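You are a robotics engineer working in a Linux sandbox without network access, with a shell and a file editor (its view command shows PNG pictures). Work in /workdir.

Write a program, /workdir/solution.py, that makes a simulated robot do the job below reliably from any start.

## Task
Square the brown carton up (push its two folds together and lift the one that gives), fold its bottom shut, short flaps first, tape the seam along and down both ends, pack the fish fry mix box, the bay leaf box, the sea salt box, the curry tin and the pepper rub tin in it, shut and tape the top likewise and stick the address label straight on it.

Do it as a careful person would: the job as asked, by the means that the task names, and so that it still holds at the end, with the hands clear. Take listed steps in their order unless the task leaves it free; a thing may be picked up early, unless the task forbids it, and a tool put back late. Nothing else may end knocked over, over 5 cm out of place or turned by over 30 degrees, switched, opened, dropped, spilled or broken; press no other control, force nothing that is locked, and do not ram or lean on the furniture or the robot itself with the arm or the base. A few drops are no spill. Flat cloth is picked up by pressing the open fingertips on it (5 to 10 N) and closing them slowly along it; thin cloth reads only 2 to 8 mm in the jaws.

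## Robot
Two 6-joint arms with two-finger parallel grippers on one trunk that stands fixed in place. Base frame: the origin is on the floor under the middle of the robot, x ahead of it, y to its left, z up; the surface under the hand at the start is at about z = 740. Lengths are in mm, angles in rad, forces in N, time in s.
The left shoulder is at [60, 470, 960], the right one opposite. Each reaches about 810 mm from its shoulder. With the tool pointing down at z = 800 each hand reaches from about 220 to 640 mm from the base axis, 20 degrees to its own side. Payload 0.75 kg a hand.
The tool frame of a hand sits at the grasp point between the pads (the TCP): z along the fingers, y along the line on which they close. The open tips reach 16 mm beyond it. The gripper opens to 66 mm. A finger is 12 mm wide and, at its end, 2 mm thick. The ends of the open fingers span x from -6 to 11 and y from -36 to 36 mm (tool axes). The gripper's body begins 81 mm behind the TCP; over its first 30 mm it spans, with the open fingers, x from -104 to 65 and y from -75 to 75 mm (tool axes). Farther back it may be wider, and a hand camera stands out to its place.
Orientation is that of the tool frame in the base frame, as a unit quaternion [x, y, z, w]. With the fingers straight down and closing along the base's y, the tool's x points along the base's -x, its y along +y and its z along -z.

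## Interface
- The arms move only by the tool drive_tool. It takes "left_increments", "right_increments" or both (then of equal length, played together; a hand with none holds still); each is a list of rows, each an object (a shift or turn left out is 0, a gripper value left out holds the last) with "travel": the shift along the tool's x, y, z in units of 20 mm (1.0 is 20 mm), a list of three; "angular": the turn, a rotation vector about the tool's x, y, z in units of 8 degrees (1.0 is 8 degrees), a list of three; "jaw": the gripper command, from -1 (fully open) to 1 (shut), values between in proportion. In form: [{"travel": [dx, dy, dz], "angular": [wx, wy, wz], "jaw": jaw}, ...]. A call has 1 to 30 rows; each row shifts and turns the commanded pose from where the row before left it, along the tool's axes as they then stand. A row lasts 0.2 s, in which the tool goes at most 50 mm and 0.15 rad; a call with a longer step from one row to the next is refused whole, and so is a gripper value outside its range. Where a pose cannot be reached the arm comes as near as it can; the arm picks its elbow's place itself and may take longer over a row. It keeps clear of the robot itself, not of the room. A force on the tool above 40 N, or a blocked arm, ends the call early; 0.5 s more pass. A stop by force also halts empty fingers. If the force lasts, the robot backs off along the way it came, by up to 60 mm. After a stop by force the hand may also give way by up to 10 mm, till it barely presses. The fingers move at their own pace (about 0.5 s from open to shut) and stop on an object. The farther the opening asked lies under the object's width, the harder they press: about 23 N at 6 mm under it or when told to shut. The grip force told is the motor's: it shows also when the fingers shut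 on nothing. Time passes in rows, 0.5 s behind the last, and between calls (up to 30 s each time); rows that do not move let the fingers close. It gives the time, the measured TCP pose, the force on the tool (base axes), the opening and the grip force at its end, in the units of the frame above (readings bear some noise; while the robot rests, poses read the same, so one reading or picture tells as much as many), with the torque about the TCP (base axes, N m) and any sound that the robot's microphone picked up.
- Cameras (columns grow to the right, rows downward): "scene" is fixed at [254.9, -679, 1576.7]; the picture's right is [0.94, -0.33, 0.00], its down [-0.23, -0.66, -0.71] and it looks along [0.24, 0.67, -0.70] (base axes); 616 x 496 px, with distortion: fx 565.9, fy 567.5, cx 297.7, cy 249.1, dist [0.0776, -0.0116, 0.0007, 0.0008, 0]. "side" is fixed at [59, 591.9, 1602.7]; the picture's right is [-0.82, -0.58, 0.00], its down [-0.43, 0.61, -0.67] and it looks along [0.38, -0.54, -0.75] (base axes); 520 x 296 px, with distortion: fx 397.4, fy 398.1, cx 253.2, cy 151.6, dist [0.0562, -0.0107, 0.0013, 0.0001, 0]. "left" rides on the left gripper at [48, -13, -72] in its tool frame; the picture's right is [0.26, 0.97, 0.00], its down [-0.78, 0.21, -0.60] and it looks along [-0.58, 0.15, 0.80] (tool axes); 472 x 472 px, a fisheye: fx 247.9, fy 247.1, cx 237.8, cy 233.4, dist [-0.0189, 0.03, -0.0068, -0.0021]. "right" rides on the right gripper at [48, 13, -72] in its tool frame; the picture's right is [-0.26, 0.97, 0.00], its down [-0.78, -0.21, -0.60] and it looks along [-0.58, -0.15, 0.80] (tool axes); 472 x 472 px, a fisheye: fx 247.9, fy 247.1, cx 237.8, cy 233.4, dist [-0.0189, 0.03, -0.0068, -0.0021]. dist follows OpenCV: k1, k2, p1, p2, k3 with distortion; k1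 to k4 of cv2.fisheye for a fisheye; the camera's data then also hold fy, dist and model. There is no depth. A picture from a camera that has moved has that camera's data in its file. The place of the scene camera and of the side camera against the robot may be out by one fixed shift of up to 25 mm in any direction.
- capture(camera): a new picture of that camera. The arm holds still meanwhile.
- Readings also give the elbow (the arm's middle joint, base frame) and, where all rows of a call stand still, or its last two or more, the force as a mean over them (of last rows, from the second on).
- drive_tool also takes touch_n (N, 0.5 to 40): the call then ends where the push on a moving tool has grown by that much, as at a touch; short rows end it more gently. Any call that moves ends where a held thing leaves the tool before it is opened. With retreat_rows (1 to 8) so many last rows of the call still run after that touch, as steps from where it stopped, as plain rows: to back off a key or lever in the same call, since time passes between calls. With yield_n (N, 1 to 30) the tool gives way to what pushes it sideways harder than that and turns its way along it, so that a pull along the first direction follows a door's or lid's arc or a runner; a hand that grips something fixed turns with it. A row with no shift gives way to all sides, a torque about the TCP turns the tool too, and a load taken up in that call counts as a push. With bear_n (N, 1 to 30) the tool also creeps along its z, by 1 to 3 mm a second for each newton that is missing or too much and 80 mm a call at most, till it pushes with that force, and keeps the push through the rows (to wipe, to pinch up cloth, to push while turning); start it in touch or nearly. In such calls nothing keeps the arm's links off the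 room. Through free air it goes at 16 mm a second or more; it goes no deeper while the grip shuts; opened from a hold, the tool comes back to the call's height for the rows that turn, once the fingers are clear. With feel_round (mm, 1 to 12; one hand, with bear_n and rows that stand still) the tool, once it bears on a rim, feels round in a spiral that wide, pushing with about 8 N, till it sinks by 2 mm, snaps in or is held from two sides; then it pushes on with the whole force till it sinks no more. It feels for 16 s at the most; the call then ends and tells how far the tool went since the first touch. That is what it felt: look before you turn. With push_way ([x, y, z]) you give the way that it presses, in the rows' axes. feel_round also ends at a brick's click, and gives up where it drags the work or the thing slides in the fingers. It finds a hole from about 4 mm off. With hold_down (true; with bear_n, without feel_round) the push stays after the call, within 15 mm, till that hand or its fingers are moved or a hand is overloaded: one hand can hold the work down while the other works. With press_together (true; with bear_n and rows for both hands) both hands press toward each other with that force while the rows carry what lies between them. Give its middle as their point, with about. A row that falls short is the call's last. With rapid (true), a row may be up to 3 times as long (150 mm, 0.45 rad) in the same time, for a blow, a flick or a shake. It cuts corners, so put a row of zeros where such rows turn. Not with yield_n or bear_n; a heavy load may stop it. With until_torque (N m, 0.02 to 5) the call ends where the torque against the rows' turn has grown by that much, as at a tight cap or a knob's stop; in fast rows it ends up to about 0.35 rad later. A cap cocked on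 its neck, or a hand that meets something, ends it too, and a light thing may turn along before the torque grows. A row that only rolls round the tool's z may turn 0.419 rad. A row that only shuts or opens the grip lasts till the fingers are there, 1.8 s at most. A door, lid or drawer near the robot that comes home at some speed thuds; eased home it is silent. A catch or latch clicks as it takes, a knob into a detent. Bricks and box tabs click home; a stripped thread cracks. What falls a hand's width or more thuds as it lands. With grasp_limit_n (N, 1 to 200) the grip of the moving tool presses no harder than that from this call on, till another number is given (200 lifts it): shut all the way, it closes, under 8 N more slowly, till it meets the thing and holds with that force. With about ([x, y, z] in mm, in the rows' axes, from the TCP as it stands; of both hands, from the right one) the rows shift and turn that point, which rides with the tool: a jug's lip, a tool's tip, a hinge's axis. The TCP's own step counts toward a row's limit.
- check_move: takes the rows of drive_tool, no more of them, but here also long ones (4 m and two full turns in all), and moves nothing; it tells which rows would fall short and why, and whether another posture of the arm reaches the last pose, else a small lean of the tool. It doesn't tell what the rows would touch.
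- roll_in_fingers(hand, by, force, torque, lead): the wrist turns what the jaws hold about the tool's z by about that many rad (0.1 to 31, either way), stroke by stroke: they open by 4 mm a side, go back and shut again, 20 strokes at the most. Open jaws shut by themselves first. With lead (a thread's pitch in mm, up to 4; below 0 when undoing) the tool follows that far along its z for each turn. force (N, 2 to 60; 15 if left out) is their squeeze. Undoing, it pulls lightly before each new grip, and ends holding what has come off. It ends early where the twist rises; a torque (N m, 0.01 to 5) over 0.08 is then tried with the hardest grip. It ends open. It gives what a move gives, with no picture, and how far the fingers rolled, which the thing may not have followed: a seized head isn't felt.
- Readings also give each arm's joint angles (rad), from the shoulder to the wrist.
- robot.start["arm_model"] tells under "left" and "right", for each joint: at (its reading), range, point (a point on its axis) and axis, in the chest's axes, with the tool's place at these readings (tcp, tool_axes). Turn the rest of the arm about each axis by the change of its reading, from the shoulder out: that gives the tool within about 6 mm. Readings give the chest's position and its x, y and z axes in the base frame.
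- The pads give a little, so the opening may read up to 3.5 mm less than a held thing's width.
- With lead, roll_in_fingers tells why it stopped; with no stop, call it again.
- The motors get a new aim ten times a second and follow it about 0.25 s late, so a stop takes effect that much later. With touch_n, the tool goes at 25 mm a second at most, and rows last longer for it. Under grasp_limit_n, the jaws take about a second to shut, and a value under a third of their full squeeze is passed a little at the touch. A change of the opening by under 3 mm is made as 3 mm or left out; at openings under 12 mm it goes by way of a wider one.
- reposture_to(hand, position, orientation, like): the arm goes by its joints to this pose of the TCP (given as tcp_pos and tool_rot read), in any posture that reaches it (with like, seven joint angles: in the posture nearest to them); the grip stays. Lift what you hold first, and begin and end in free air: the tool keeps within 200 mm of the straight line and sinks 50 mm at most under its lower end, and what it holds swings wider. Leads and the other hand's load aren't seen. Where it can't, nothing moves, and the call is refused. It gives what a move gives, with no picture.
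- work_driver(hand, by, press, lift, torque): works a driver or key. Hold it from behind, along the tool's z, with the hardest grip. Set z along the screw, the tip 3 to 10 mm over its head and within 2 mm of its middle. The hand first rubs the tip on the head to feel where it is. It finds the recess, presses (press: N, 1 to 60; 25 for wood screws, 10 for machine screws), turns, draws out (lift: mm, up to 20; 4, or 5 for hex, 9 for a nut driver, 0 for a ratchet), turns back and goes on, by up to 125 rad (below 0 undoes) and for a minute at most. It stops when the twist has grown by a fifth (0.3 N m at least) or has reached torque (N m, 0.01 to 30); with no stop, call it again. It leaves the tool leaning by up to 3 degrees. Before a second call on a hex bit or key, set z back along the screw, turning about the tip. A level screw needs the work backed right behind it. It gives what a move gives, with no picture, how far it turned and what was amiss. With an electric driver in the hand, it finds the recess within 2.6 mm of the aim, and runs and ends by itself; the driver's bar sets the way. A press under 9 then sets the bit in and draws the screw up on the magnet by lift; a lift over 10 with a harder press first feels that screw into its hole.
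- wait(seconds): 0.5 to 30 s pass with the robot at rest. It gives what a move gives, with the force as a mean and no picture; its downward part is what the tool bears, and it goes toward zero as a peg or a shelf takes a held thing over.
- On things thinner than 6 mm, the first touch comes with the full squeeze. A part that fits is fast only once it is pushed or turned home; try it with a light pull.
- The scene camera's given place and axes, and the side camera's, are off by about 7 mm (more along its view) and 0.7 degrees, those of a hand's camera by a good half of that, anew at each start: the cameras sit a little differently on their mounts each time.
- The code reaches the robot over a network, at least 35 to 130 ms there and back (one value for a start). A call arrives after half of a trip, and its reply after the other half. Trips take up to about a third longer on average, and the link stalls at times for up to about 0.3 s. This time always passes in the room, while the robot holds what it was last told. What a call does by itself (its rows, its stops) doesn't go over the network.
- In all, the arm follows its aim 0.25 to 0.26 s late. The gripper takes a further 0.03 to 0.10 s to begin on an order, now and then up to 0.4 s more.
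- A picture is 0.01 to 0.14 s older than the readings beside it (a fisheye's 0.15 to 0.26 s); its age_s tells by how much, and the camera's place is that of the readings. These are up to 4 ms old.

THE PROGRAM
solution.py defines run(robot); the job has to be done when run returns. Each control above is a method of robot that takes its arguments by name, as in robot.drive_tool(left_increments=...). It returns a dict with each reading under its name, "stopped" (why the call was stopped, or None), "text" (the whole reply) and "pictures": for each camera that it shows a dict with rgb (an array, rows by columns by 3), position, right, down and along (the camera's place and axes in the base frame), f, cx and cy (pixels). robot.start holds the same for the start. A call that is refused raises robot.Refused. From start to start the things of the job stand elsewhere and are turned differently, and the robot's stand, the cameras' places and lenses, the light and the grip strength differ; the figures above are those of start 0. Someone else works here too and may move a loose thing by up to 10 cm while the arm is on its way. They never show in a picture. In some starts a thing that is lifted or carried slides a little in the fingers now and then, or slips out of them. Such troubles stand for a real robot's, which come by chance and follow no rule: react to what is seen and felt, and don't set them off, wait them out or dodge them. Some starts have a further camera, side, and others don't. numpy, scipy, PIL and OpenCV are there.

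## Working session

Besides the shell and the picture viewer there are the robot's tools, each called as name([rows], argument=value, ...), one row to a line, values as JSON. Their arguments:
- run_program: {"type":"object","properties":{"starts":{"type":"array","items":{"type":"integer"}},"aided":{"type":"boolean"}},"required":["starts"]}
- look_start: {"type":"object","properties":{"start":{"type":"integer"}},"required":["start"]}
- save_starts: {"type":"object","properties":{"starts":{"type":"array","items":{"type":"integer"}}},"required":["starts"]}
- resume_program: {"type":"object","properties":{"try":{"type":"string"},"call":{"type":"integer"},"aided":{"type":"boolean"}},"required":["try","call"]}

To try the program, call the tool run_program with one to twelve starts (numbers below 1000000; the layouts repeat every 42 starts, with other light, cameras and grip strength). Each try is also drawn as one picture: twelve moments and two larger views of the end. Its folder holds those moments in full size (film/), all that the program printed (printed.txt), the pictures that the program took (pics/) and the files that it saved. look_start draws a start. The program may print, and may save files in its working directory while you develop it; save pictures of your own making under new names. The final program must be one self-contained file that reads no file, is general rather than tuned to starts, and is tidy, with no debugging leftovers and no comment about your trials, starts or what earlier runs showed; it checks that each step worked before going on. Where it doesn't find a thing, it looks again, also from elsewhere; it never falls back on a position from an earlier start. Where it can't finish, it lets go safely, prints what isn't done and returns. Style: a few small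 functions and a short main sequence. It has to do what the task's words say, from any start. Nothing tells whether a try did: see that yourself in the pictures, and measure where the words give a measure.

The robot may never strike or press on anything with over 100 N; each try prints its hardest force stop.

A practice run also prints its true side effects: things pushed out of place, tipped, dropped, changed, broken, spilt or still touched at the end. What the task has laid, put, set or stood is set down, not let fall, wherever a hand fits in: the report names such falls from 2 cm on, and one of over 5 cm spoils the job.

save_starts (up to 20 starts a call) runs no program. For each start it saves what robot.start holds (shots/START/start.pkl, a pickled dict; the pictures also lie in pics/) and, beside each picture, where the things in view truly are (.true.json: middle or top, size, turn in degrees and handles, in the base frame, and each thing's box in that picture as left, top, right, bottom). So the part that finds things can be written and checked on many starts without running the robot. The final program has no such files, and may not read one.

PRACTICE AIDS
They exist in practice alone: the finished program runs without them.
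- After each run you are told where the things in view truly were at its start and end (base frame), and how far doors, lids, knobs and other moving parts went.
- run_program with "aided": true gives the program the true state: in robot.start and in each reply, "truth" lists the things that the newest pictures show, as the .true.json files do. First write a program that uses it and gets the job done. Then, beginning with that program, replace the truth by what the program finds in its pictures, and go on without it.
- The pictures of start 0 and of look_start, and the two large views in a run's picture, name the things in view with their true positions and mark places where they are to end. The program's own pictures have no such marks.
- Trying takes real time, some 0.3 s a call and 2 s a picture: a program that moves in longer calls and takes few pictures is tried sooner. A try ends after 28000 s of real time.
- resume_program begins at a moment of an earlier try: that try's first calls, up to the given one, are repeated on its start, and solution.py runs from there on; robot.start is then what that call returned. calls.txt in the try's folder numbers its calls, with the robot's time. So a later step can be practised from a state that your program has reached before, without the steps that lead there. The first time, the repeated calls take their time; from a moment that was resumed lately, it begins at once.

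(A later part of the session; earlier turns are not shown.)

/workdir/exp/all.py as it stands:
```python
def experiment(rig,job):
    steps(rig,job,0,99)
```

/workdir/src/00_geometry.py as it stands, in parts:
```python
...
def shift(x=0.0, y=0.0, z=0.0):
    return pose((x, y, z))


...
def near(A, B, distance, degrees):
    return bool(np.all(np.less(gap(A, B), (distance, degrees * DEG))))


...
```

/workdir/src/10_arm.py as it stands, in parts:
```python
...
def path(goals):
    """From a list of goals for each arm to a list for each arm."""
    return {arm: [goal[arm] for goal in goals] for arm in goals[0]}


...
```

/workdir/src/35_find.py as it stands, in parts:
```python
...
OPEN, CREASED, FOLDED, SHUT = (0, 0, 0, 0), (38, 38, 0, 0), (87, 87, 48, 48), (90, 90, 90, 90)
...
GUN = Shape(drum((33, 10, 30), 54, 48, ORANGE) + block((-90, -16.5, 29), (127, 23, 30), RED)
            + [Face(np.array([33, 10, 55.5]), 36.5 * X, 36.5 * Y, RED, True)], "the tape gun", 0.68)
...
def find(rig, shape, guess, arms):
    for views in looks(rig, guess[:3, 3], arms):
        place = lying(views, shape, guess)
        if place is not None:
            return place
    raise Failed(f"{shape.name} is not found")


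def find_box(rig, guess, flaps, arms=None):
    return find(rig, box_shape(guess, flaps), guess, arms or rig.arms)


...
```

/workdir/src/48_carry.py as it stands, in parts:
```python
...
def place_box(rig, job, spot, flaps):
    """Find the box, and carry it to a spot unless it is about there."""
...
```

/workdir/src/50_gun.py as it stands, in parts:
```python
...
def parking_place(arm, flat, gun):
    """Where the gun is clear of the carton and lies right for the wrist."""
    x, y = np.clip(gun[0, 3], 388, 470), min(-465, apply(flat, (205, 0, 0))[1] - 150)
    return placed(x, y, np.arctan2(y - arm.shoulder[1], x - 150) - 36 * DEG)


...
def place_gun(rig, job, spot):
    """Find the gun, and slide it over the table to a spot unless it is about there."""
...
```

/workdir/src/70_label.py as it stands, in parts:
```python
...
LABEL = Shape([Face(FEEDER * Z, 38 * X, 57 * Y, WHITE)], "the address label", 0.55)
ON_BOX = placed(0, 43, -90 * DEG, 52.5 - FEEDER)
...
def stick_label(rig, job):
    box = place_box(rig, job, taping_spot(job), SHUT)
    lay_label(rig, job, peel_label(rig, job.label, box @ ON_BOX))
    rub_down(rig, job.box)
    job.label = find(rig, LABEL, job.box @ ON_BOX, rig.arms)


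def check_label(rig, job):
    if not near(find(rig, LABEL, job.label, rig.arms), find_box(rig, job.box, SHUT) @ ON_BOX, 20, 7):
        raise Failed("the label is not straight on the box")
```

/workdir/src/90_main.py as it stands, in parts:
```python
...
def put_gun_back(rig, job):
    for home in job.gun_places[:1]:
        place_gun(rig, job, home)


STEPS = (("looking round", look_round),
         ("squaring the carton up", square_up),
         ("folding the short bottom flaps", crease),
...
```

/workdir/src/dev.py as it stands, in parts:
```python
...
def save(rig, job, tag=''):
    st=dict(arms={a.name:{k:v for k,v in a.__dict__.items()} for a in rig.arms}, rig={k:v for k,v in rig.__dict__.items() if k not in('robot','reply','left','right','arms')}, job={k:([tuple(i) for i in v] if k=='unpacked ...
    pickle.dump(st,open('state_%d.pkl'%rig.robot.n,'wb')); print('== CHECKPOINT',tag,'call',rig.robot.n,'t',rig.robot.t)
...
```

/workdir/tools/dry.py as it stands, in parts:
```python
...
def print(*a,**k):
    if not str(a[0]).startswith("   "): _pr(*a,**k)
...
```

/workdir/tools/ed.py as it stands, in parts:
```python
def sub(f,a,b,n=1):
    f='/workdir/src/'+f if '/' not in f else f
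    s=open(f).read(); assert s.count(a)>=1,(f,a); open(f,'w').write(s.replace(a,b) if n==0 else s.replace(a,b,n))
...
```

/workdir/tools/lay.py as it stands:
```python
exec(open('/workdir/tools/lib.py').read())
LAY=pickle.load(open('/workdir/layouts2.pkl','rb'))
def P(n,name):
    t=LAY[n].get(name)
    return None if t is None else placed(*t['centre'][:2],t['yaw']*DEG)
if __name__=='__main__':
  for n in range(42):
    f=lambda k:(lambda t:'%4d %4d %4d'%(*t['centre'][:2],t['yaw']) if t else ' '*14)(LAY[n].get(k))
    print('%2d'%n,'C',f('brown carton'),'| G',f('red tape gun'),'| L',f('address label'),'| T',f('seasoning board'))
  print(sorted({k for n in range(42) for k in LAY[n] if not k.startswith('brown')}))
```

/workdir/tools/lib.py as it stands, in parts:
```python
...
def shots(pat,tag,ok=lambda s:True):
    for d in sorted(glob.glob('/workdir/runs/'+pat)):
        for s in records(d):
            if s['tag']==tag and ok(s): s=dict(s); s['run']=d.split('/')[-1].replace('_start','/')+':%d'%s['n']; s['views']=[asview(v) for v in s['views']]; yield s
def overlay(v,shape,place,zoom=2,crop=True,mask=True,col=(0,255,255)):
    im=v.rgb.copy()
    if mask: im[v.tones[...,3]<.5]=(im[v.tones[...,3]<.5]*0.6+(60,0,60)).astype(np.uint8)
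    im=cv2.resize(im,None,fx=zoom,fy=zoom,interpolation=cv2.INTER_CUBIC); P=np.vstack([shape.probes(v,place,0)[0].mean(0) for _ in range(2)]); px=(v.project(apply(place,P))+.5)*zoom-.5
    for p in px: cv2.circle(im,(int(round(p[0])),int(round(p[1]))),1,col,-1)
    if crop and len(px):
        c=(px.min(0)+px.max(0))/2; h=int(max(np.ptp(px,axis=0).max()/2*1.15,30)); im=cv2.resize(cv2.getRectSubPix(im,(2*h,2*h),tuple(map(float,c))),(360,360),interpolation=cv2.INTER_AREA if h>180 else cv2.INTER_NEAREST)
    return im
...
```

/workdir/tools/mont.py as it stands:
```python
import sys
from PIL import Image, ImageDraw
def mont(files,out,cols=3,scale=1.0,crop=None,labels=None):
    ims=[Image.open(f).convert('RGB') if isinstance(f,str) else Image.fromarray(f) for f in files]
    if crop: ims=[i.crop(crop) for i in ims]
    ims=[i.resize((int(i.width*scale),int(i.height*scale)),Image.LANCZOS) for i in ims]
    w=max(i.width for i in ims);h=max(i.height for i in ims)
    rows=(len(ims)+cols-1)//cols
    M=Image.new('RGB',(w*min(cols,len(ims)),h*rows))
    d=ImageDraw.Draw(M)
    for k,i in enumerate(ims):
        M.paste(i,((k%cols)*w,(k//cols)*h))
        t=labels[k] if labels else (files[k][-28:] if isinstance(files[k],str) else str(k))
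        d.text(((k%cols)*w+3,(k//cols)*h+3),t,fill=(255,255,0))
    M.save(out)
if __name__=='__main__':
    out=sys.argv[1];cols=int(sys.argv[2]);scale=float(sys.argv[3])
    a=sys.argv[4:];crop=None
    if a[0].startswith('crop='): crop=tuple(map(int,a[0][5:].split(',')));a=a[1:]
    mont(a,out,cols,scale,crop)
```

```bash
cd /workdir && grep -n "tape gun" runs/098_start145/out.txt | cut -c1-170; tail -22 runs/098_start145/out.txt | cut -c1-200; python3 tools/lay.py | cut -c1-20 | paste - - - - 
```

```text
3:45 tape gun (354 -253 0)->(420 -267 13) q[0.84, 0.84, 0.83] err [0 1 0]
5:52 tape gun (420 -267 13)->(420 -268 13) q[0.85, 0.84, 0.81] err [0 0 0]
6:55 tape gun (420 -268 13)->(422 -268 13) q[1.04, 0.99, 0.98] err [2 0 0]
7:58 tape gun (422 -268 13)->(421 -266 13) q[0.77, 0.77, 0.73] err [2 2 0]
8:68 tape gun (420 -465 -35)->(422 -456 -35) q[0.82, 0.83, 0.86] err [ 0 -2 -1]
25:140 tape gun (422 -456 -35)->(422 -456 -34) q[0.88, 0.86, 0.87] err [ 0 -2  0]
32:168 tape gun (422 -456 -34)->(421 -454 -34) q[1.13, 1.09, 1.09]
33:171 tape gun (421 -454 -34)->(422 -454 -34) q[0.95, 0.97, 0.98] err [0 0 0]
34:180 held tape gun moved [3 2 7] [ 1 -4  0] [0.49]
35:193 held tape gun moved [ 1 -1 -8] [1 3 0] [0.56]
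36:227 held tape gun moved [ -2 -14   5] [ 0 -2 -4] [0.55]
39:237 held tape gun moved [  3   6 -13] [-3  4  2] [0.48]
124:466 tape gun (422 -456 -34)->(419 -462 -30) q[0.85, 0.9, 0.87] err [ 1 -1  0]
132:494 tape gun (419 -462 -30)->(418 -462 -30) q[1.09, 1.12, 1.15]
133:498 tape gun (418 -462 -30)->(418 -461 -30) q[0.92, 0.97, 0.87] err [0 0 0]
134:507 held tape gun moved [-1 -2 11] [ 1 -6 -1] [0.47]
135:550 held tape gun moved [-3 -8  4] [ 0 -1 -3] [0.5]
138:559 held tape gun moved [ 3  1 -6] [-2  2  1] [0.48]
158:634 tape gun (419 -462 -30)->(421 -462 -31) q[0.88, 0.85, 0.86] err [ 2 -1  0]
159:637 tape gun (421 -462 -31)->(421 -462 -31) q[1.04, 1.03, 1.08] err [ 1 -1  0]
160:640 tape gun (421 -462 -31)->(421 -460 -31) q[0.75, 0.75, 0.75] err [1 1 0]
161:649 tape gun (421 -266 13)->(419 -272 11) q[0.83, 0.84, 0.85] err [0 1 0]
162:== CHECKPOINT 15 putting the tape gun back call 649 t 1385.1
668 box (403 -85 139)->(398 -63 140) q[0.82, 0.82, 0.82] err [ 2 -2  0] C [452.8, 5.0, 792.0] -40.0 90 BTF=90 FTF=90 LTF=90 LW=90 RTF=90
Trouble in checking the label: the label is not straight on the box
668 ! in check_label C [452.8, 5.0, 792.0] -40.0 90 BTF=90 FTF=90 LTF=90 LW=90 RTF=90
676 address label (592 -272 73)->(609 -338 85) q[0.69, 0.75, 0.66] err [-28 -23  -1]
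680 box (403 -85 139)->(399 -63 140) q[0.83, 0.82, 0.83] err [ 2 -2  0] C [452.8, 5.0, 792.0] -40.0 90 BTF=90 FTF=90 LBF=90 LTF=90 LW=90 RTF=90
Trouble in checking the label: the label is not straight on the box
680 ! in check_label C [452.8, 5.0, 792.0] -40.0 90 BTF=90 FTF=90 LBF=90 LTF=90 LW=90 RTF=90
688 address label (592 -272 73)->(618 -340 88) q[0.66, 0.64, 0.69] err [-18 -25   2]
692 box (403 -85 139)->(398 -63 140) q[0.83, 0.8, 0.84] err [ 1 -2 -1] C [452.8, 5.0, 792.0] -40.0 90 BTF=90 FTF=90 LTF=90 LW=90 RTF=90
Trouble in checking the label: the label is not straight on the box
692 ! in check_label C [452.8, 5.0, 792.0] -40.0 90 BTF=90 FTF=90 LTF=90 LW=90 RTF=90
700 address label (592 -272 73)->(609 -337 84) q[0.69, 0.77, 0.67] err [-28 -22  -2]
704 box (403 -85 139)->(398 -63 140) q[0.83, 0.82, 0.86] err [ 2 -2  0] C [452.8, 5.0, 792.0] -40.0 90 BTF=90 FTF=90 LTF=90 LW=90 RTF=90
Trouble in checking the label: the label is not straight on the box
704 ! in check_label C [452.8, 5.0, 792.0] -40.0 90 BTF=90 FTF=90 LTF=90 LW=90 RTF=90
709 FAILED C [452.8, 5.0, 792.0] -40.0 90 BTF=90 FTF=90 LBF=90 LTF=90 LW=90 RTF=90
   line 1699, in experiment
   line 1675, in steps
<run_path>.Failed: checking the label

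== CHECKPOINT end call 709 t 1488.9
min slack {'views_fromL': (0.11, 93), 'stand_upL': (0.07, 92), 'set_inL': (0.13, 400), 'lower_inL': (0.11, 392)}
 0 C  369  -12  -65 	 1 C  468   17  -91 	 2 C  353  -15  -93 	 3 C  299  -49  -77 
 4 C  445   55  -90 	 5 C  484  -39  -86 	 6 C  421  -62  -72 	 7 C  432   47 -105 
 8 C  474  -59  -99 	 9 C  426   13  -98 	10 C  495   55  -90 	11 C  387   24  -77 
12 C  295   97  -66 	13 C  395  -95  -90 	14 C  419  -30  -87 	15 C  341  -77  -90 
16 C  451  -35  -87 	17 C  409   53  -71 	18 C                	19 C  343  149  -67 
20 C  357    1  -79 	21 C  371 -119 -105 	22 C  358   44  -96 	23 C  395  -45  -90 
24 C  445  -95  -90 	25 C  440  -21  -78 	26 C  478    2 -118 	27 C  395  -45  -90 
28 C  480   38  -98 	29 C  409  -17  -92 	30 C  395    5  -90 	31 C  373   -2  -64 
32 C  395  -45  -90 	33 C  407   74  -95 	34 C  395   34  -70 	35 C  462  -91  -98 
36 C  445  -45  -90 	37 C  395   55  -90 	38 C  345    5  -90 	39 C  481   64  -99 
40 C  460   -2  -91 	41 C  448  -32 -104 	['address label', 'b	
```

```bash
cd /workdir && cat tools/ed.py && python3 - <<'E'
import sys; sys.path.insert(0,'tools')
from ed import sub
sub('src/50_gun.py',"np.clip(gun[0, 3], 388, 470)","np.clip(gun[0, 3], 425, 470)")
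sub('src/70_label.py',"""    job.label = find(rig, LABEL, job.box @ ON_BOX, rig.arms)


def check_label(rig, job):
    if not near(find(rig, LABEL, job.label, rig.arms), find_box(rig, job.box, SHUT) @ ON_BOX, 20, 7):
""","""    find(rig, LABEL, job.box @ ON_BOX, rig.arms)


def check_label(rig, job):
    place = find_box(rig, job.box, SHUT) @ ON_BOX
    if not near(find(rig, LABEL, place, rig.arms), place, 20, 7):
""")
sub('src/90_main.py',"""    for home in job.gun_places[:1]:
        place_gun(rig, job, home)
""","""    for home in job.gun_places[:1]:
        overlap = home[1, 3] + 240 - job.box[1, 3]
        if overlap > 0:
            place_box(rig, job, shift(y=overlap + 30) @ job.box, SHUT)
        place_gun(rig, job, home)
""")
E
cat tools/sum.py; python3 tools/build.py exp/all.py
```

```text
def sub(f,a,b,n=1):
    f='/workdir/src/'+f if '/' not in f else f
    s=open(f).read(); assert s.count(a)>=1,(f,a); open(f,'w').write(s.replace(a,b) if n==0 else s.replace(a,b,n))
def cut(f,a,b,new=''):
    """replace from the start of a up to (not including) b; b None = to the end"""
    f='/workdir/src/'+f if '/' not in f else f
    s=open(f).read(); i=s.index(a); j=len(s) if b is None else s.index(b,i+1); open(f,'w').write(s[:i]+new+s[j:])
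#!/usr/bin/env python3
# summary of the newest run (or run number): steps done, odd lines, last lines before a failure
import sys,glob,re,os
a=[x for x in sys.argv[1:] if not x.startswith('-')]; N=int(([x[1:] for x in sys.argv[1:] if x.startswith('-')] or [6])[0])
n=a[0] if a else sorted(os.listdir('/workdir/runs'))[-1][:3]
for d in sorted(glob.glob('/workdir/runs/%s*'%n)):
    t=''.join(open(f).read() for f in(d+'/out.txt',d+'/printed.txt') if os.path.exists(f)); L=[re.sub(' +',' ',l.replace('np.float64','').replace('.0,',',').replace('.0]',']'))[:230] for l in t.split('\n') if l.strip()]
    print('##',d[14:],' '.join('%s@%s'%m for m in re.findall(r'CHECKPOINT (\d+|end).* call (\d+)',t)))
    k=[i for i,l in enumerate(L) if 'FAILED' in l[:14]]; k=k[0] if k else len(L)
    for i,l in enumerate(L):
        if 'CHECKPOINT' in l or l=='min slack {}': continue
        if (k<len(L) and i>=k-N) or l.startswith((' [','min slack')) and 'heard: snap' not in l or 'None' in l or 'False' in l or 'again' in l or l.startswith(('!','Trouble')) or '! in' in l[:12]: print('  ',l)
```

run_program(starts=[96,45,155,122,152,112], aided=true)

```text
start 96: the program ran to its end; ended at 979 s after 623 calls; force stops 0; side effects: none; picture: runs/101_start96/film.png
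truly, at the start (base frame, mm): brown carton middle [295.0, 98.0, 742.0], turned -66.0 degrees; fish fry mix box middle [358.0, 442.0, 772.0], turned 98.0 degrees; brown carton inside top [255.0, 79.0, 828.0], turned -66.0 degrees; bay leaf box middle [462.0, 401.0, 767.0], turned 98.0 degrees; sea salt box middle [547.0, 512.0, 769.0], turned 98.0 degrees; curry tin middle [452.0, 506.0, 772.0], turned 95.0 degrees; pepper rub tin middle [557.0, 408.0, 772.0], turned 95.0 degrees; address label middle [603.0, -293.0, 815.0], turned -76.0 degrees; brown carton left wall middle [281.0, 130.0, 749.0], turned to 2.0 degrees (shut 90.0, open 0.0); brown carton front bottom flap middle [210.0, 59.0, 742.0], turned to 0.0 degrees (shut 90.0, open 0.0); brown carton left bottom flap middle [199.0, 93.0, 749.0], turned to 0.0 degrees (shut 90.0, open 0.0); brown carton back wall middle [365.0, -57.0, 752.0], turned to 178.0 degrees (shut 90.0, open 0.0); brown carton front top flap middle [381.0, 136.0, 742.0], turned to 0.0 degrees (shut 90.0, open 0.0); brown carton left top flap middle [363.0, 167.0, 749.0], turned to 0.0 degrees (shut 90.0, open 0.0); brown carton back bottom flap middle [279.0, -96.0, 752.0], turned to 0.0 degrees (shut 90.0, open 0.0); brown carton back top flap middle [451.0, -19.0, 752.0], turned to 0.0 degrees (shut 90.0, open 0.0)
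truly, at the end (base frame, mm): brown carton middle [433.0, 75.0, 792.0], turned -42.0 degrees; fish fry mix box middle [396.0, -46.0, 767.0], turned -43.0 degrees; brown carton inside top [375.0, 10.0, 748.0], turned -42.0 degrees; bay leaf box middle [360.0, 85.0, 762.0], turned 139.0 degrees; sea salt box middle [314.0, 24.0, 765.0], turned -40.0 degrees; curry tin middle [415.0, 41.0, 763.0], turned 171.0 degrees; pepper rub tin middle [464.0, -12.0, 767.0], turned 3.0 degrees; address label middle [340.0, -15.0, 845.0], turned 48.0 degrees; brown carton left top flap middle [317.0, 62.0, 839.0], turned to 89.9 degrees (shut 90.0, open 0.0); brown carton left wall middle [284.0, 91.0, 792.0], turned to 89.6 degrees (shut 90.0, open 0.0); brown carton front top flap middle [404.0, 43.0, 843.0], turned to 90.2 degrees (shut 90.0, open 0.0); brown carton back top flap middle [347.0, -23.0, 843.0], turned to 90.1 degrees (shut 90.0, open 0.0); brown carton back wall middle [318.0, -55.0, 792.0], turned to 90.4 degrees (shut 90.0, open 0.0); red tape gun middle [359.0, -252.0, 769.0], turned -14.0 degrees; brown carton right top flap middle [434.0, -43.0, 839.0], turned to 89.9 degrees (shut 90.0, open 0.0); brown carton left bottom flap middle [317.0, 62.0, 745.0], turned to 89.7 degrees (shut 90.0, open 0.0)
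truly, parts that move: brown carton left wall turns from 90 (shut) to 0 (open) degrees: 2 at the start, 2 to 135 on the way, 89.6 at the end; brown carton front bottom flap turns from 90 (shut) to 0 (open) degrees: 0 at the start, -0.7 to 90.3 on the way, 90 at the end; brown carton left bottom flap turns from 90 (shut) to 0 (open) degrees: 0 at the start, 0 to 90 on the way, 89.7 at the end; brown carton back wall turns from 90 (shut) to 0 (open) degrees: 178 at the start, 45 to 178 on the way, 90.4 at the end; brown carton front top flap turns from 90 (shut) to 0 (open) degrees: 0 at the start, -5.5 to 90.3 on the way, 90.2 at the end; brown carton left top flap turns from 90 (shut) to 0 (open) degrees: 0 at the start, 0 to 90 on the way, 89.9 at the end; brown carton back bottom flap turns from 90 (shut) to 0 (open) degrees: 0 at the start, -0.5 to 90.3 on the way, 90 at the end; brown carton back top flap turns from 90 (shut) to 0 (open) degrees: 0 at the start, -0.6 to 90.3 on the way, 90.1 at the end

start 45: the program ran to its end; ended at 1094 s after 711 calls; force stops 0; side effects: none; picture: runs/101_start45/film.png
truly, at the start (base frame, mm): brown carton middle [299.0, -49.0, 742.0], turned -77.0 degrees; fish fry mix box middle [338.0, 365.0, 772.0], turned 6.0 degrees; brown carton inside top [255.0, -58.0, 828.0], turned -77.0 degrees; bay leaf box middle [292.0, 263.0, 767.0], turned 6.0 degrees; sea salt box middle [400.0, 173.0, 769.0], turned 6.0 degrees; curry tin middle [397.0, 268.0, 772.0], turned 3.0 degrees; pepper rub tin middle [295.0, 168.0, 772.0], turned 3.0 degrees; address label middle [640.0, -507.0, 815.0], turned -81.0 degrees; brown carton back wall middle [336.0, -214.0, 752.0], turned to 178.0 degrees (shut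 90.0, open 0.0); brown carton left wall middle [291.0, -14.0, 749.0], turned to 2.0 degrees (shut 90.0, open 0.0); brown carton front top flap middle [390.0, -28.0, 742.0], turned to 0.0 degrees (shut 90.0, open 0.0); brown carton back top flap middle [427.0, -194.0, 752.0], turned to 0.0 degrees (shut 90.0, open 0.0); brown carton left top flap middle [379.0, 5.0, 749.0], turned to 0.0 degrees (shut 90.0, open 0.0); brown carton right wall middle [343.0, -249.0, 745.0], turned to 2.0 degrees (shut 90.0, open 0.0); brown carton front bottom flap middle [207.0, -69.0, 742.0], turned to 0.0 degrees (shut 90.0, open 0.0); brown carton back bottom flap middle [244.0, -235.0, 752.0], turned to 0.0 degrees (shut 90.0, open 0.0)
truly, at the end (base frame, mm): brown carton middle [438.0, -12.0, 792.0], turned -40.0 degrees; fish fry mix box middle [403.0, -136.0, 767.0], turned 141.0 degrees; brown carton inside top [382.0, -79.0, 748.0], turned -40.0 degrees; bay leaf box middle [365.0, -5.0, 762.0], turned -41.0 degrees; sea salt box middle [313.0, -59.0, 765.0], turned -40.0 degrees; curry tin middle [468.0, -102.0, 767.0], turned 77.0 degrees; pepper rub tin middle [425.0, -49.0, 765.0], turned 96.0 degrees; address label middle [352.0, -107.0, 845.0], turned 52.0 degrees; brown carton left top flap middle [322.0, -29.0, 839.0], turned to 89.9 degrees (shut 90.0, open 0.0); brown carton left wall middle [289.0, -1.0, 792.0], turned to 89.6 degrees (shut 90.0, open 0.0); brown carton front top flap middle [410.0, -45.0, 843.0], turned to 90.1 degrees (shut 90.0, open 0.0); brown carton back top flap middle [355.0, -113.0, 843.0], turned to 90.0 degrees (shut 90.0, open 0.0); brown carton back wall middle [327.0, -146.0, 792.0], turned to 90.4 degrees (shut 90.0, open 0.0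); brown carton right top flap middle [443.0, -130.0, 839.0], turned to 89.9 degrees (shut 90.0, open 0.0); brown carton left bottom flap middle [322.0, -29.0, 745.0], turned to 89.7 degrees (shut 90.0, open 0.0); brown carton right wall middle [476.0, -157.0, 792.0], turned to 89.6 degrees (shut 90.0, open 0.0)
truly, parts that move: brown carton back wall turns from 90 (shut) to 0 (open) degrees: 178 at the start, 45 to 178 on the way, 90.4 at the end; brown carton left wall turns from 90 (shut) to 0 (open) degrees: 2 at the start, 2 to 135 on the way, 89.6 at the end; brown carton front top flap turns from 90 (shut) to 0 (open) degrees: 0 at the start, -7.7 to 90.3 on the way, 90.1 at the end; brown carton back top flap turns from 90 (shut) to 0 (open) degrees: 0 at the start, -0.7 to 90.3 on the way, 90 at the end; brown carton left top flap turns from 90 (shut) to 0 (open) degrees: 0 at the start, 0 to 90 on the way, 89.9 at the end; brown carton right wall turns from 90 (shut) to 0 (open) degrees: 2 at the start, 2 to 135 on the way, 89.6 at the end; brown carton front bottom flap turns from 90 (shut) to 0 (open) degrees: 0 at the start, -0.8 to 90.3 on the way, 90 at the end; brown carton back bottom flap turns from 90 (shut) to 0 (open) degrees: 0 at the start, -0.4 to 90.3 on the way, 90 at the end

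start 155: the program ran to its end; ended at 989 s after 619 calls; force stops 0; side effects: none; picture: runs/101_start155/film.png
truly, at the start (base frame, mm): brown carton middle [409.0, -17.0, 742.0], turned -92.0 degrees; fish fry mix box middle [386.0, 238.0, 772.0], turned 113.0 degrees; brown carton inside top [364.0, -16.0, 828.0], turned -92.0 degrees; bay leaf box middle [497.0, 226.0, 767.0], turned 113.0 degrees; sea salt box middle [551.0, 355.0, 769.0], turned 113.0 degrees; curry tin middle [461.0, 324.0, 772.0], turned 110.0 degrees; pepper rub tin middle [587.0, 257.0, 772.0], turned 110.0 degrees; address label middle [653.0, -472.0, 815.0], turned -76.0 degrees; seasoning board middle [475.0, 271.0, 746.0], turned 110.0 degrees; brown carton front bottom flap middle [315.0, -14.0, 742.0], turned to 0.0 degrees (shut 90.0, open 0.0); brown carton left bottom flap middle [320.0, 21.0, 749.0], turned to 0.0 degrees (shut 90.0, open 0.0); brown carton back bottom flap middle [310.0, -184.0, 752.0], turned to 0.0 degrees (shut 90.0, open 0.0); brown carton left wall middle [410.0, 18.0, 749.0], turned to 2.0 degrees (shut 90.0, open 0.0); brown carton right bottom flap middle [313.0, -219.0, 745.0], turned to -0.0 degrees (shut 90.0, open 0.0); brown carton back wall middle [404.0, -187.0, 752.0], turned to 178.0 degrees (shut 90.0, open 0.0); brown carton left top flap middle [500.0, 15.0, 749.0], turned to 0.0 degrees (shut 90.0, open 0.0)
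truly, at the end (base frame, mm): brown carton middle [456.0, -16.0, 792.0], turned -40.0 degrees; fish fry mix box middle [413.0, -132.0, 767.0], turned 140.0 degrees; brown carton inside top [401.0, -83.0, 748.0], turned -40.0 degrees; bay leaf box middle [376.0, -1.0, 762.0], turned -41.0 degrees; sea salt box middle [329.0, -64.0, 765.0], turned -37.0 degrees; curry tin middle [441.0, -53.0, 765.0], turned 10.0 degrees; pepper rub tin middle [491.0, -101.0, 767.0], turned 131.0 degrees; address label middle [378.0, -116.0, 845.0], turned 52.0 degrees; brown carton left top flap middle [340.0, -33.0, 839.0], turned to 89.8 degrees (shut 90.0, open 0.0); brown carton left wall middle [307.0, -6.0, 792.0], turned to 89.6 degrees (shut 90.0, open 0.0); brown carton front top flap middle [428.0, -49.0, 843.0], turned to 90.1 degrees (shut 90.0, open 0.0); brown carton back top flap middle [373.0, -117.0, 843.0], turned to 90.0 degrees (shut 90.0, open 0.0); brown carton back wall middle [346.0, -150.0, 792.0], turned to 90.4 degrees (shut 90.0, open 0.0); brown carton right top flap middle [461.0, -134.0, 839.0], turned to 89.8 degrees (shut 90.0, open 0.0); brown carton left bottom flap middle [340.0, -33.0, 745.0], turned to 89.7 degrees (shut 90.0, open 0.0); red tape gun middle [416.0, -412.0, 769.0], turned 5.0 degrees
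truly, parts that move: brown carton front bottom flap turns from 90 (shut) to 0 (open) degrees: 0 at the start, 0 to 90.3 on the way, 90 at the end; brown carton left bottom flap turns from 90 (shut) to 0 (open) degrees: 0 at the start, 0 to 90 on the way, 89.7 at the end; brown carton back bottom flap turns from 90 (shut) to 0 (open) degrees: 0 at the start, 0 to 90.3 on the way, 90 at the end; brown carton left wall turns from 90 (shut) to 0 (open) degrees: 2 at the start, 2 to 135 on the way, 89.6 at the end; brown carton right bottom flap turns from 90 (shut) to 0 (open) degrees: -0 at the start, -0 to 90 on the way, 89.7 at the end; brown carton back wall turns from 90 (shut) to 0 (open) degrees: 178 at the start, 45 to 178 on the way, 90.4 at the end; brown carton left top flap turns from 90 (shut) to 0 (open) degrees: 0 at the start, 0 to 90 on the way, 89.8 at the end; brown carton right wall turns from 90 (shut) to 0 (open) degrees: 2 at the start, 2 to 135 on the way, 89.6 at the end

start 122: the program ran to its end; ended at 954 s after 602 calls; force stops 0; side effects: none; picture: runs/101_start122/film.png
truly, at the start (base frame, mm): brown carton middle [345.0, 5.0, 742.0], turned -90.0 degrees; fish fry mix box middle [421.0, 430.0, 772.0], turned -20.0 degrees; brown carton inside top [300.0, 5.0, 828.0], turned -90.0 degrees; bay leaf box middle [335.0, 358.0, 767.0], turned -20.0 degrees; sea salt box middle [392.0, 230.0, 769.0], turned -20.0 degrees; curry tin middle [431.0, 317.0, 772.0], turned -23.0 degrees; pepper rub tin middle [296.0, 272.0, 772.0], turned -23.0 degrees; address label middle [589.0, -380.0, 815.0], turned -90.0 degrees; seasoning board middle [383.0, 343.0, 746.0], turned -23.0 degrees; brown carton left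 bottom flap middle [255.0, 40.0, 749.0], turned to 0.0 degrees (shut 90.0, open 0.0); brown carton front bottom flap middle [251.0, 5.0, 742.0], turned to 0.0 degrees (shut 90.0, open 0.0); brown carton left wall middle [345.0, 40.0, 749.0], turned to 2.0 degrees (shut 90.0, open 0.0); brown carton back bottom flap middle [251.0, -165.0, 752.0], turned to 0.0 degrees (shut 90.0, open 0.0); brown carton back wall middle [345.0, -165.0, 752.0], turned to 178.0 degrees (shut 90.0, open 0.0); brown carton left top flap middle [435.0, 40.0, 749.0], turned to 0.0 degrees (shut 90.0, open 0.0); brown carton front top flap middle [439.0, 5.0, 742.0], turned to 0.0 degrees (shut 90.0, open 0.0)
truly, at the end (base frame, mm): brown carton middle [455.0, -23.0, 792.0], turned -40.0 degrees; fish fry mix box middle [414.0, -145.0, 767.0], turned -43.0 degrees; bay leaf box middle [365.0, -9.0, 762.0], turned -36.0 degrees; sea salt box middle [328.0, -69.0, 765.0], turned -39.0 degrees; curry tin middle [484.0, -99.0, 767.0], turned -108.0 degrees; pepper rub tin middle [435.0, -59.0, 763.0], turned -139.0 degrees; address label middle [369.0, -119.0, 845.0], turned 50.0 degrees; brown carton left top flap middle [340.0, -40.0, 839.0], turned to 89.9 degrees (shut 90.0, open 0.0); brown carton left wall middle [306.0, -12.0, 792.0], turned to 89.4 degrees (shut 90.0, open 0.0); brown carton front top flap middle [427.0, -57.0, 843.0], turned to 90.2 degrees (shut 90.0, open 0.0); brown carton back top flap middle [372.0, -124.0, 843.0], turned to 90.1 degrees (shut 90.0, open 0.0); brown carton back wall middle [345.0, -158.0, 792.0], turned to 90.6 degrees (shut 90.0, open 0.0); brown carton right top flap middle [460.0, -141.0, 839.0], turned to 89.9 degrees (shut 90.0, open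 0.0); red tape gun middle [361.0, -398.0, 769.0], turned -2.0 degrees; brown carton left bottom flap middle [340.0, -40.0, 745.0], turned to 89.7 degrees (shut 90.0, open 0.0); brown carton right wall middle [493.0, -169.0, 792.0], turned to 89.4 degrees (shut 90.0, open 0.0)
truly, parts that move: brown carton left bottom flap turns from 90 (shut) to 0 (open) degrees: 0 at the start, -4.5 to 90 on the way, 89.7 at the end; brown carton front bottom flap turns from 90 (shut) to 0 (open) degrees: 0 at the start, -0.2 to 90.3 on the way, 90 at the end; brown carton left wall turns from 90 (shut) to 0 (open) degrees: 2 at the start, 2 to 135 on the way, 89.4 at the end; brown carton back bottom flap turns from 90 (shut) to 0 (open) degrees: 0 at the start, 0 to 90.3 on the way, 90 at the end; brown carton back wall turns from 90 (shut) to 0 (open) degrees: 178 at the start, 45 to 178 on the way, 90.6 at the end; brown carton left top flap turns from 90 (shut) to 0 (open) degrees: 0 at the start, 0 to 90 on the way, 89.9 at the end; brown carton front top flap turns from 90 (shut) to 0 (open) degrees: 0 at the start, -4 to 90.3 on the way, 90.2 at the end; brown carton right wall turns from 90 (shut) to 0 (open) degrees: 2 at the start, 2 to 92 on the way, 89.4 at the end

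start 152: the program ran to its end; ended at 981 s after 645 calls; force stops 0; side effects: none; picture: runs/101_start152/film.png
truly, at the start (base frame, mm): fish fry mix box middle [435.0, 438.0, 772.0], turned -6.0 degrees; brown carton inside top [439.0, 24.0, 828.0], turned -118.0 degrees; bay leaf box middle [369.0, 347.0, 767.0], turned -6.0 degrees; sea salt box middle [455.0, 237.0, 769.0], turned -6.0 degrees; curry tin middle [472.0, 330.0, 772.0], turned -9.0 degrees; pepper rub tin middle [351.0, 254.0, 772.0], turned -9.0 degrees; address label middle [690.0, -449.0, 815.0], turned -96.0 degrees; brown carton back bottom flap middle [315.0, -103.0, 752.0], turned to 0.0 degrees (shut 90.0, open 0.0); brown carton right bottom flap middle [302.0, -136.0, 745.0], turned to -0.0 degrees (shut 90.0, open 0.0); seasoning board middle [419.0, 344.0, 746.0], turned -9.0 degrees; brown carton back wall middle [398.0, -147.0, 752.0], turned to 178.0 degrees (shut 90.0, open 0.0); brown carton right wall middle [381.0, -178.0, 745.0], turned to 2.0 degrees (shut 90.0, open 0.0); brown carton front bottom flap middle [396.0, 47.0, 742.0], turned to 0.0 degrees (shut 90.0, open 0.0); brown carton left bottom flap middle [416.0, 76.0, 749.0], turned to 0.0 degrees (shut 90.0, open 0.0); brown carton back top flap middle [481.0, -192.0, 752.0], turned to 0.0 degrees (shut 90.0, open 0.0); brown carton left wall middle [495.0, 33.0, 749.0], turned to 2.0 degrees (shut 90.0, open 0.0)
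truly, at the end (base frame, mm): brown carton middle [457.0, -25.0, 792.0], turned -41.0 degrees; fish fry mix box middle [413.0, -141.0, 767.0], turned -43.0 degrees; brown carton inside top [400.0, -91.0, 748.0], turned -41.0 degrees; bay leaf box middle [369.0, -11.0, 762.0], turned -36.0 degrees; sea salt box middle [329.0, -62.0, 765.0], turned -46.0 degrees; curry tin middle [480.0, -101.0, 767.0], turned -110.0 degrees; pepper rub tin middle [436.0, -55.0, 763.0], turned 100.0 degrees; address label middle [369.0, -121.0, 845.0], turned 50.0 degrees; brown carton left top flap middle [341.0, -39.0, 839.0], turned to 89.9 degrees (shut 90.0, open 0.0); brown carton left wall middle [309.0, -11.0, 792.0], turned to 89.6 degrees (shut 90.0, open 0.0); brown carton front top flap middle [429.0, -58.0, 843.0], turned to 90.1 degrees (shut 90.0, open 0.0); brown carton back top flap middle [372.0, -124.0, 843.0], turned to 90.1 degrees (shut 90.0, open 0.0); brown carton back wall middle [344.0, -157.0, 792.0], turned to 90.4 degrees (shut 90.0, open 0.0); brown carton right top flap middle [460.0, -143.0, 839.0], turned to 89.9 degrees (shut 90.0, open 0.0); brown carton left bottom flap middle [341.0, -39.0, 745.0], turned to 89.7 degrees (shut 90.0, open 0.0); red tape gun middle [441.0, -412.0, 769.0], turned 18.0 degrees
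truly, parts that move: brown carton back bottom flap turns from 90 (shut) to 0 (open) degrees: 0 at the start, -0.7 to 90.3 on the way, 90 at the end; brown carton right bottom flap turns from 90 (shut) to 0 (open) degrees: -0 at the start, -0 to 90 on the way, 89.7 at the end; brown carton back wall turns from 90 (shut) to 0 (open) degrees: 178 at the start, 45.6 to 178 on the way, 90.4 at the end; brown carton right wall turns from 90 (shut) to 0 (open) degrees: 2 at the start, 2 to 90.9 on the way, 89.6 at the end; brown carton front bottom flap turns from 90 (shut) to 0 (open) degrees: 0 at the start, -0.3 to 90.3 on the way, 90 at the end; brown carton left bottom flap turns from 90 (shut) to 0 (open) degrees: 0 at the start, 0 to 90 on the way, 89.7 at the end; brown carton back top flap turns from 90 (shut) to 0 (open) degrees: 0 at the start, -0.4 to 90.3 on the way, 90.1 at the end; brown carton left wall turns from 90 (shut) to 0 (open) degrees: 2 at the start, 2 to 134.4 on the way, 89.6 at the end

start 112: the program ran to its end; ended at 569 s after 347 calls; force stops 0; side effects: parcel gun was pushed out of place; picture: runs/101_start112/film.png
truly, at the start (base frame, mm): fish fry mix box middle [527.0, 393.0, 772.0], turned 79.0 degrees; brown carton inside top [436.0, 45.0, 828.0], turned -98.0 degrees; bay leaf box middle [612.0, 320.0, 767.0], turned 79.0 degrees; sea salt box middle [729.0, 397.0, 769.0], turned 79.0 degrees; curry tin middle [637.0, 422.0, 772.0], turned 76.0 degrees; pepper rub tin middle [704.0, 295.0, 772.0], turned 76.0 degrees; address label middle [697.0, -360.0, 815.0], turned -81.0 degrees; brown carton back bottom flap middle [362.0, -116.0, 752.0], turned to 0.0 degrees (shut 90.0, open 0.0);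 brown carton right bottom flap middle [361.0, -151.0, 745.0], turned to -0.0 degrees (shut 90.0, open 0.0); brown carton front bottom flap middle [387.0, 52.0, 742.0], turned to 0.0 degrees (shut 90.0, open 0.0); brown carton back wall middle [455.0, -129.0, 752.0], turned to 178.0 degrees (shut 90.0, open 0.0); brown carton left bottom flap middle [396.0, 87.0, 749.0], turned to 0.0 degrees (shut 90.0, open 0.0); brown carton right wall middle [450.0, -164.0, 745.0], turned to 2.0 degrees (shut 90.0, open 0.0); brown carton left wall middle [485.0, 73.0, 749.0], turned to 2.0 degrees (shut 90.0, open 0.0); brown carton back top flap middle [548.0, -143.0, 752.0], turned to 0.0 degrees (shut 90.0, open 0.0); brown carton right top flap middle [539.0, -177.0, 745.0], turned to -0.0 degrees (shut 90.0, open 0.0)
truly, at the end (base frame, mm): brown carton middle [331.0, -143.0, 876.0], turned -40.0 degrees; fish fry mix box middle [527.0, 393.0, 772.0], turned 79.0 degrees; brown carton inside top [386.0, -76.0, 921.0], turned -40.0 degrees; bay leaf box middle [612.0, 320.0, 767.0], turned 79.0 degrees; sea salt box middle [729.0, 397.0, 769.0], turned 79.0 degrees; curry tin middle [637.0, 422.0, 772.0], turned 76.0 degrees; pepper rub tin middle [704.0, 295.0, 772.0], turned 76.0 degrees; address label middle [697.0, -360.0, 815.0], turned -81.0 degrees; brown carton left bottom flap middle [326.0, -27.0, 925.0], turned to 87.6 degrees (shut 90.0, open 0.0); brown carton front bottom flap middle [353.0, -117.0, 954.0], turned to 51.9 degrees (shut 90.0, open 0.0); brown carton back bottom flap middle [421.0, -36.0, 954.0], turned to 51.7 degrees (shut 90.0, open 0.0); brown carton left wall middle [293.0, 1.0, 876.0], turned to 89.7 degrees (shut 90.0, open 0.0);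 brown carton right bottom flap middle [447.0, -127.0, 925.0], turned to 87.6 degrees (shut 90.0, open 0.0); brown carton back wall middle [442.0, -10.0, 876.0], turned to 90.3 degrees (shut 90.0, open 0.0); brown carton right wall middle [481.0, -154.0, 876.0], turned to 89.7 degrees (shut 90.0, open 0.0); brown carton left top flap middle [292.0, 1.0, 787.0], turned to -0.4 degrees (shut 90.0, open 0.0)
truly, parts that move: brown carton back bottom flap turns from 90 (shut) to 0 (open) degrees: 0 at the start, -0.7 to 90.3 on the way, 51.7 at the end; brown carton right bottom flap turns from 90 (shut) to 0 (open) degrees: -0 at the start, -0 to 90 on the way, 87.6 at the end; brown carton front bottom flap turns from 90 (shut) to 0 (open) degrees: 0 at the start, -1.1 to 90.3 on the way, 51.9 at the end; brown carton back wall turns from 90 (shut) to 0 (open) degrees: 178 at the start, 45 to 178 on the way, 90.3 at the end; brown carton left bottom flap turns from 90 (shut) to 0 (open) degrees: 0 at the start, 0 to 90 on the way, 87.6 at the end; brown carton right wall turns from 90 (shut) to 0 (open) degrees: 2 at the start, 2 to 92.1 on the way, 89.7 at the end; brown carton left wall turns from 90 (shut) to 0 (open) degrees: 2 at the start, 2 to 135 on the way, 89.7 at the end; brown carton back top flap turns from 90 (shut) to 0 (open) degrees: 0 at the start, 0 to 0 on the way, -0 at the end
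```

```bash
cd /workdir && python3 tools/sum.py 101 -3 | cut -c1-210
```

```text
## 101_start112 0@46 1@138 2@148 3@171 end@347
   62 tape gun (461 -331 -5)->False q[0.63, 0.58, 0.63]
   Trouble in squaring the carton up: the tape gun is not where it was seen
   62 ! in square_up>place_gun>grasp_gun>close_in>seen_near C [470.8, 42, 742] -98.0 0 
   80 tape gun (460 -331 -5)->False q[0.62, 0.63, 0.61]
   Trouble in squaring the carton up: the tape gun is not where it was seen
   80 ! in square_up>place_gun>grasp_gun>close_in>seen_near C [470.8, 42, 742] -98.0 0 
    [159] STOPPED stopped in row 12 (right hand): the held thing left the tool; the commanded
   205 tape gun (465 -453 -35)->False q[0.56, 0.58, 0.53]
   Trouble in taping the bottom: the tape gun is not where it was seen
   205 ! in tape>take_gun>grasp_gun>close_in>seen_near C [349.8, -184, 876] -41.0 90 BBF=90 FBF=90 LBF=90 LW=90 RBF=90
   246 tape gun (465 -453 -35)->False q[0.61, 0.6, 0.61]
   Trouble in taping the bottom: the tape gun is not where it was seen
   246 ! in tape>take_gun>grasp_gun>close_in>seen_near C [342.8, -195, 876] -38.0 90 BBF=90 FBF=90 LBF=90 LW=90 RBF=90
   274 tape gun (465 -454 -35)->False q[0.51, 0.56, 0.53]
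   Trouble in taping the bottom: the tape gun is not where it was seen
   274 ! in tape>take_gun>grasp_gun>close_in>seen_near C [332.8, -164, 876] -39.0 90 BBF=90 FBF=90 LBF=90 LW=90 RBF=90
   314 tape gun (465 -453 -34)->False q[0.56, 0.59, 0.58]
   Trouble in taping the bottom: the tape gun is not where it was seen
   314 ! in tape>take_gun>grasp_gun>close_in>seen_near C [341.8, -197, 876] -37.0 90 BBF=90 FBF=90 LBF=90 LW=90 RBF=90
   342 tape gun (465 -453 -34)->False q[0.58, 0.54, 0.63]
   Trouble in taping the bottom: the tape gun is not where it was seen
   342 ! in tape>take_gun>grasp_gun>close_in>seen_near C [337.8, -165, 876] -38.0 90 BBF=90 FBF=90 LBF=90 LW=90 RBF=90
   347 FAILED C [321.8, -140, 876] -40.0 90 BBF=52 FBF=52 LBF=88 LW=90 RBF=88
    line 1702, in experiment
    line 1678, in steps
   <run_path>.Failed: taping the bottom
    rss 196 cpu 69
   min slack {'views_fromL': (0.07, 12), 'views_fromR': (0.06, 40), 'stand_upL': (0.06, 133), 'fold_flapsR': (0.08, 161)}
## 101_start122 0@45 1@99 2@109 3@130 4@227 5@239 6@285 7@313 8@347 9@379 10@413 11@423 12@443 13@539 14@576 15@594 16@602 end@602
   min slack {'views_fromL': (0, 30), 'pressR': (0.14, 509)}
## 101_start152 0@44 1@118 2@128 3@149 4@255 5@278 6@325 7@356 8@388 9@421 10@450 11@460 12@480 13@582 14@617 15@637 16@645 end@645
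   60 tape gun (454 -407 19)->False q[0.67, 0.65, 0.68]
   Trouble in squaring the carton up: the tape gun is not where it was seen
   60 ! in square_up>place_gun>grasp_gun>close_in>seen_near C None None None LW=2
   min slack {'stand_upL': (0.12, 113), 'fold_flapsR': (0.14, 139), 'lower_inL': (0.14, 322)}
## 101_start155 0@45 1@98 2@108 3@129 4@232 5@244 6@293 7@321 8@352 9@380 10@411 11@421 12@441 13@546 14@589 15@611 16@619 end@619
   min slack {'views_fromL': (0.1, 30), 'fold_flapsR': (0.13, 119)}
## 101_start45 0@44 1@126 2@136 3@185 4@295 5@307 6@352 7@380 8@408 9@436 10@464 11@474 12@495 13@611 14@650 15@703 16@711 end@711
   Trouble in squaring the carton up: the carton has not opened
   86 ! in square_up>crack_open C [300.2, -49.9, 742] -78.0 0 LW=2
    [147] STOPPED stopped in row 8 (right hand): the arm was blocked (hand on something outsi
   Trouble in folding the long bottom flaps: stopped in row 8 (right hand): the arm was blocked (hand on something outside); the commanded pose is now the measured one
   147 ! in fold>fold_flaps>go C [286.2, -99.9, 878] -87.0 91 FBF=45 LBF=88 LW=89 RBF=88
   659 tape gun (420 -479 -38)->False q[0.61, 0.61, 0.61]
   Trouble in putting the tape gun back: the tape gun is not where it was seen
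   659 ! in put_gun_back>place_gun>grasp_gun>close_in>seen_near C [438.2, -13.9, 792] -40.0 90 BTF=90 FTF=90 LBF=90 LTF=90 LW=90
   674 tape gun (419 -479 -38)->False q[0.63, 0.66, 0.58]
   Trouble in putting the tape gun back: the tape gun is not where it was seen
   674 ! in put_gun_back>place_gun>grasp_gun>close_in>seen_near C [438.2, -13.9, 792] -40.0 90 BTF=90 FTF=90 LTF=90 LW=90
   min slack {'views_fromL': (0.07, 122), 'stand_upL': (0.03, 121), 'fold_flapsR': (0.12, 175), 'pickL': (0.13, 418), 'lower_inL': (0.13, 426)}
## 101_start96 0@45 1@93 2@103 3@126 4@221 5@244 6@289 7@319 8@351 9@380 10@410 11@420 12@440 13@540 14@578 15@615 16@623 end@623
    [114] STOPPED stopped in row 12 (right hand): the held thing left the tool; the commanded
   min slack {'views_fromL': (0.05, 89), 'stand_upL': (0.01, 88), 'fold_flapsR': (0.1, 116), 'set_inL': (0.14, 378), 'lower_inL': (0.11, 377)}
```

```bash
cd /workdir && cat > /tmp/v.py <<'E'
exec(open('/workdir/tools/lib.py').read())
ims=[]
for s in shots('101_*','tape gun',lambda s:s['found'] is None):
    if len(ims)<8 and s['n'] in (62,205,246,60,659): ims.append(overlay(s['views'][0],GUN,s['guess'],1,crop=False)); print(s['run'])
ims=ims[:6]
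while len(ims)<6: ims.append(ims[0]*0)
Image.fromarray(np.vstack([np.hstack(ims[:3]),np.hstack(ims[3:])])).save('/tmp/v.png')
E
python3 /tmp/v.py; grep -h "tape gun (" runs/101*/out.txt | sed 's/.*q\[//; s/,.*//' | sort -n | tr '\n' ' '
```

```text
101/112:62
101/112:205
101/112:246
101/152:60
101/45:659
0.51 0.51 0.56 0.56 0.58 0.61 0.61 0.62 0.62 0.63 0.63 0.65 0.65 0.66 0.66 0.67 0.67 0.68 0.71 0.72 0.76 0.76 0.77 0.78 0.8 0.81 0.82 0.82 0.83 0.83 0.83 0.83 0.84 0.84 0.84 0.84 0.84 0.84 0.84 0.85 0.85 0.85 0.85 0.85 0.85 0.86 0.86 0.87 0.87 0.87 0.87 0.87 0.88 0.88 0.88 0.88 0.88 0.88 0.88 0.89 0.89 0.89 0.89 0.89 0.89 0.89 0.89 0.9 0.9 0.9 0.9 0.9 0.91 0.91 0.91 0.92 0.92 0.93 0.93 0.95 0.98 0.99 1.01 1.02 1.02 1.02 1.02 1.03 1.03 1.03 1.03 1.05 1.05 1.05 1.06 1.06 1.06 1.06 1.06 1.06 1.07 1.07 1.07 1.07 1.08 1.09 1.09 1.12 1.13 1.13 1.14 
```

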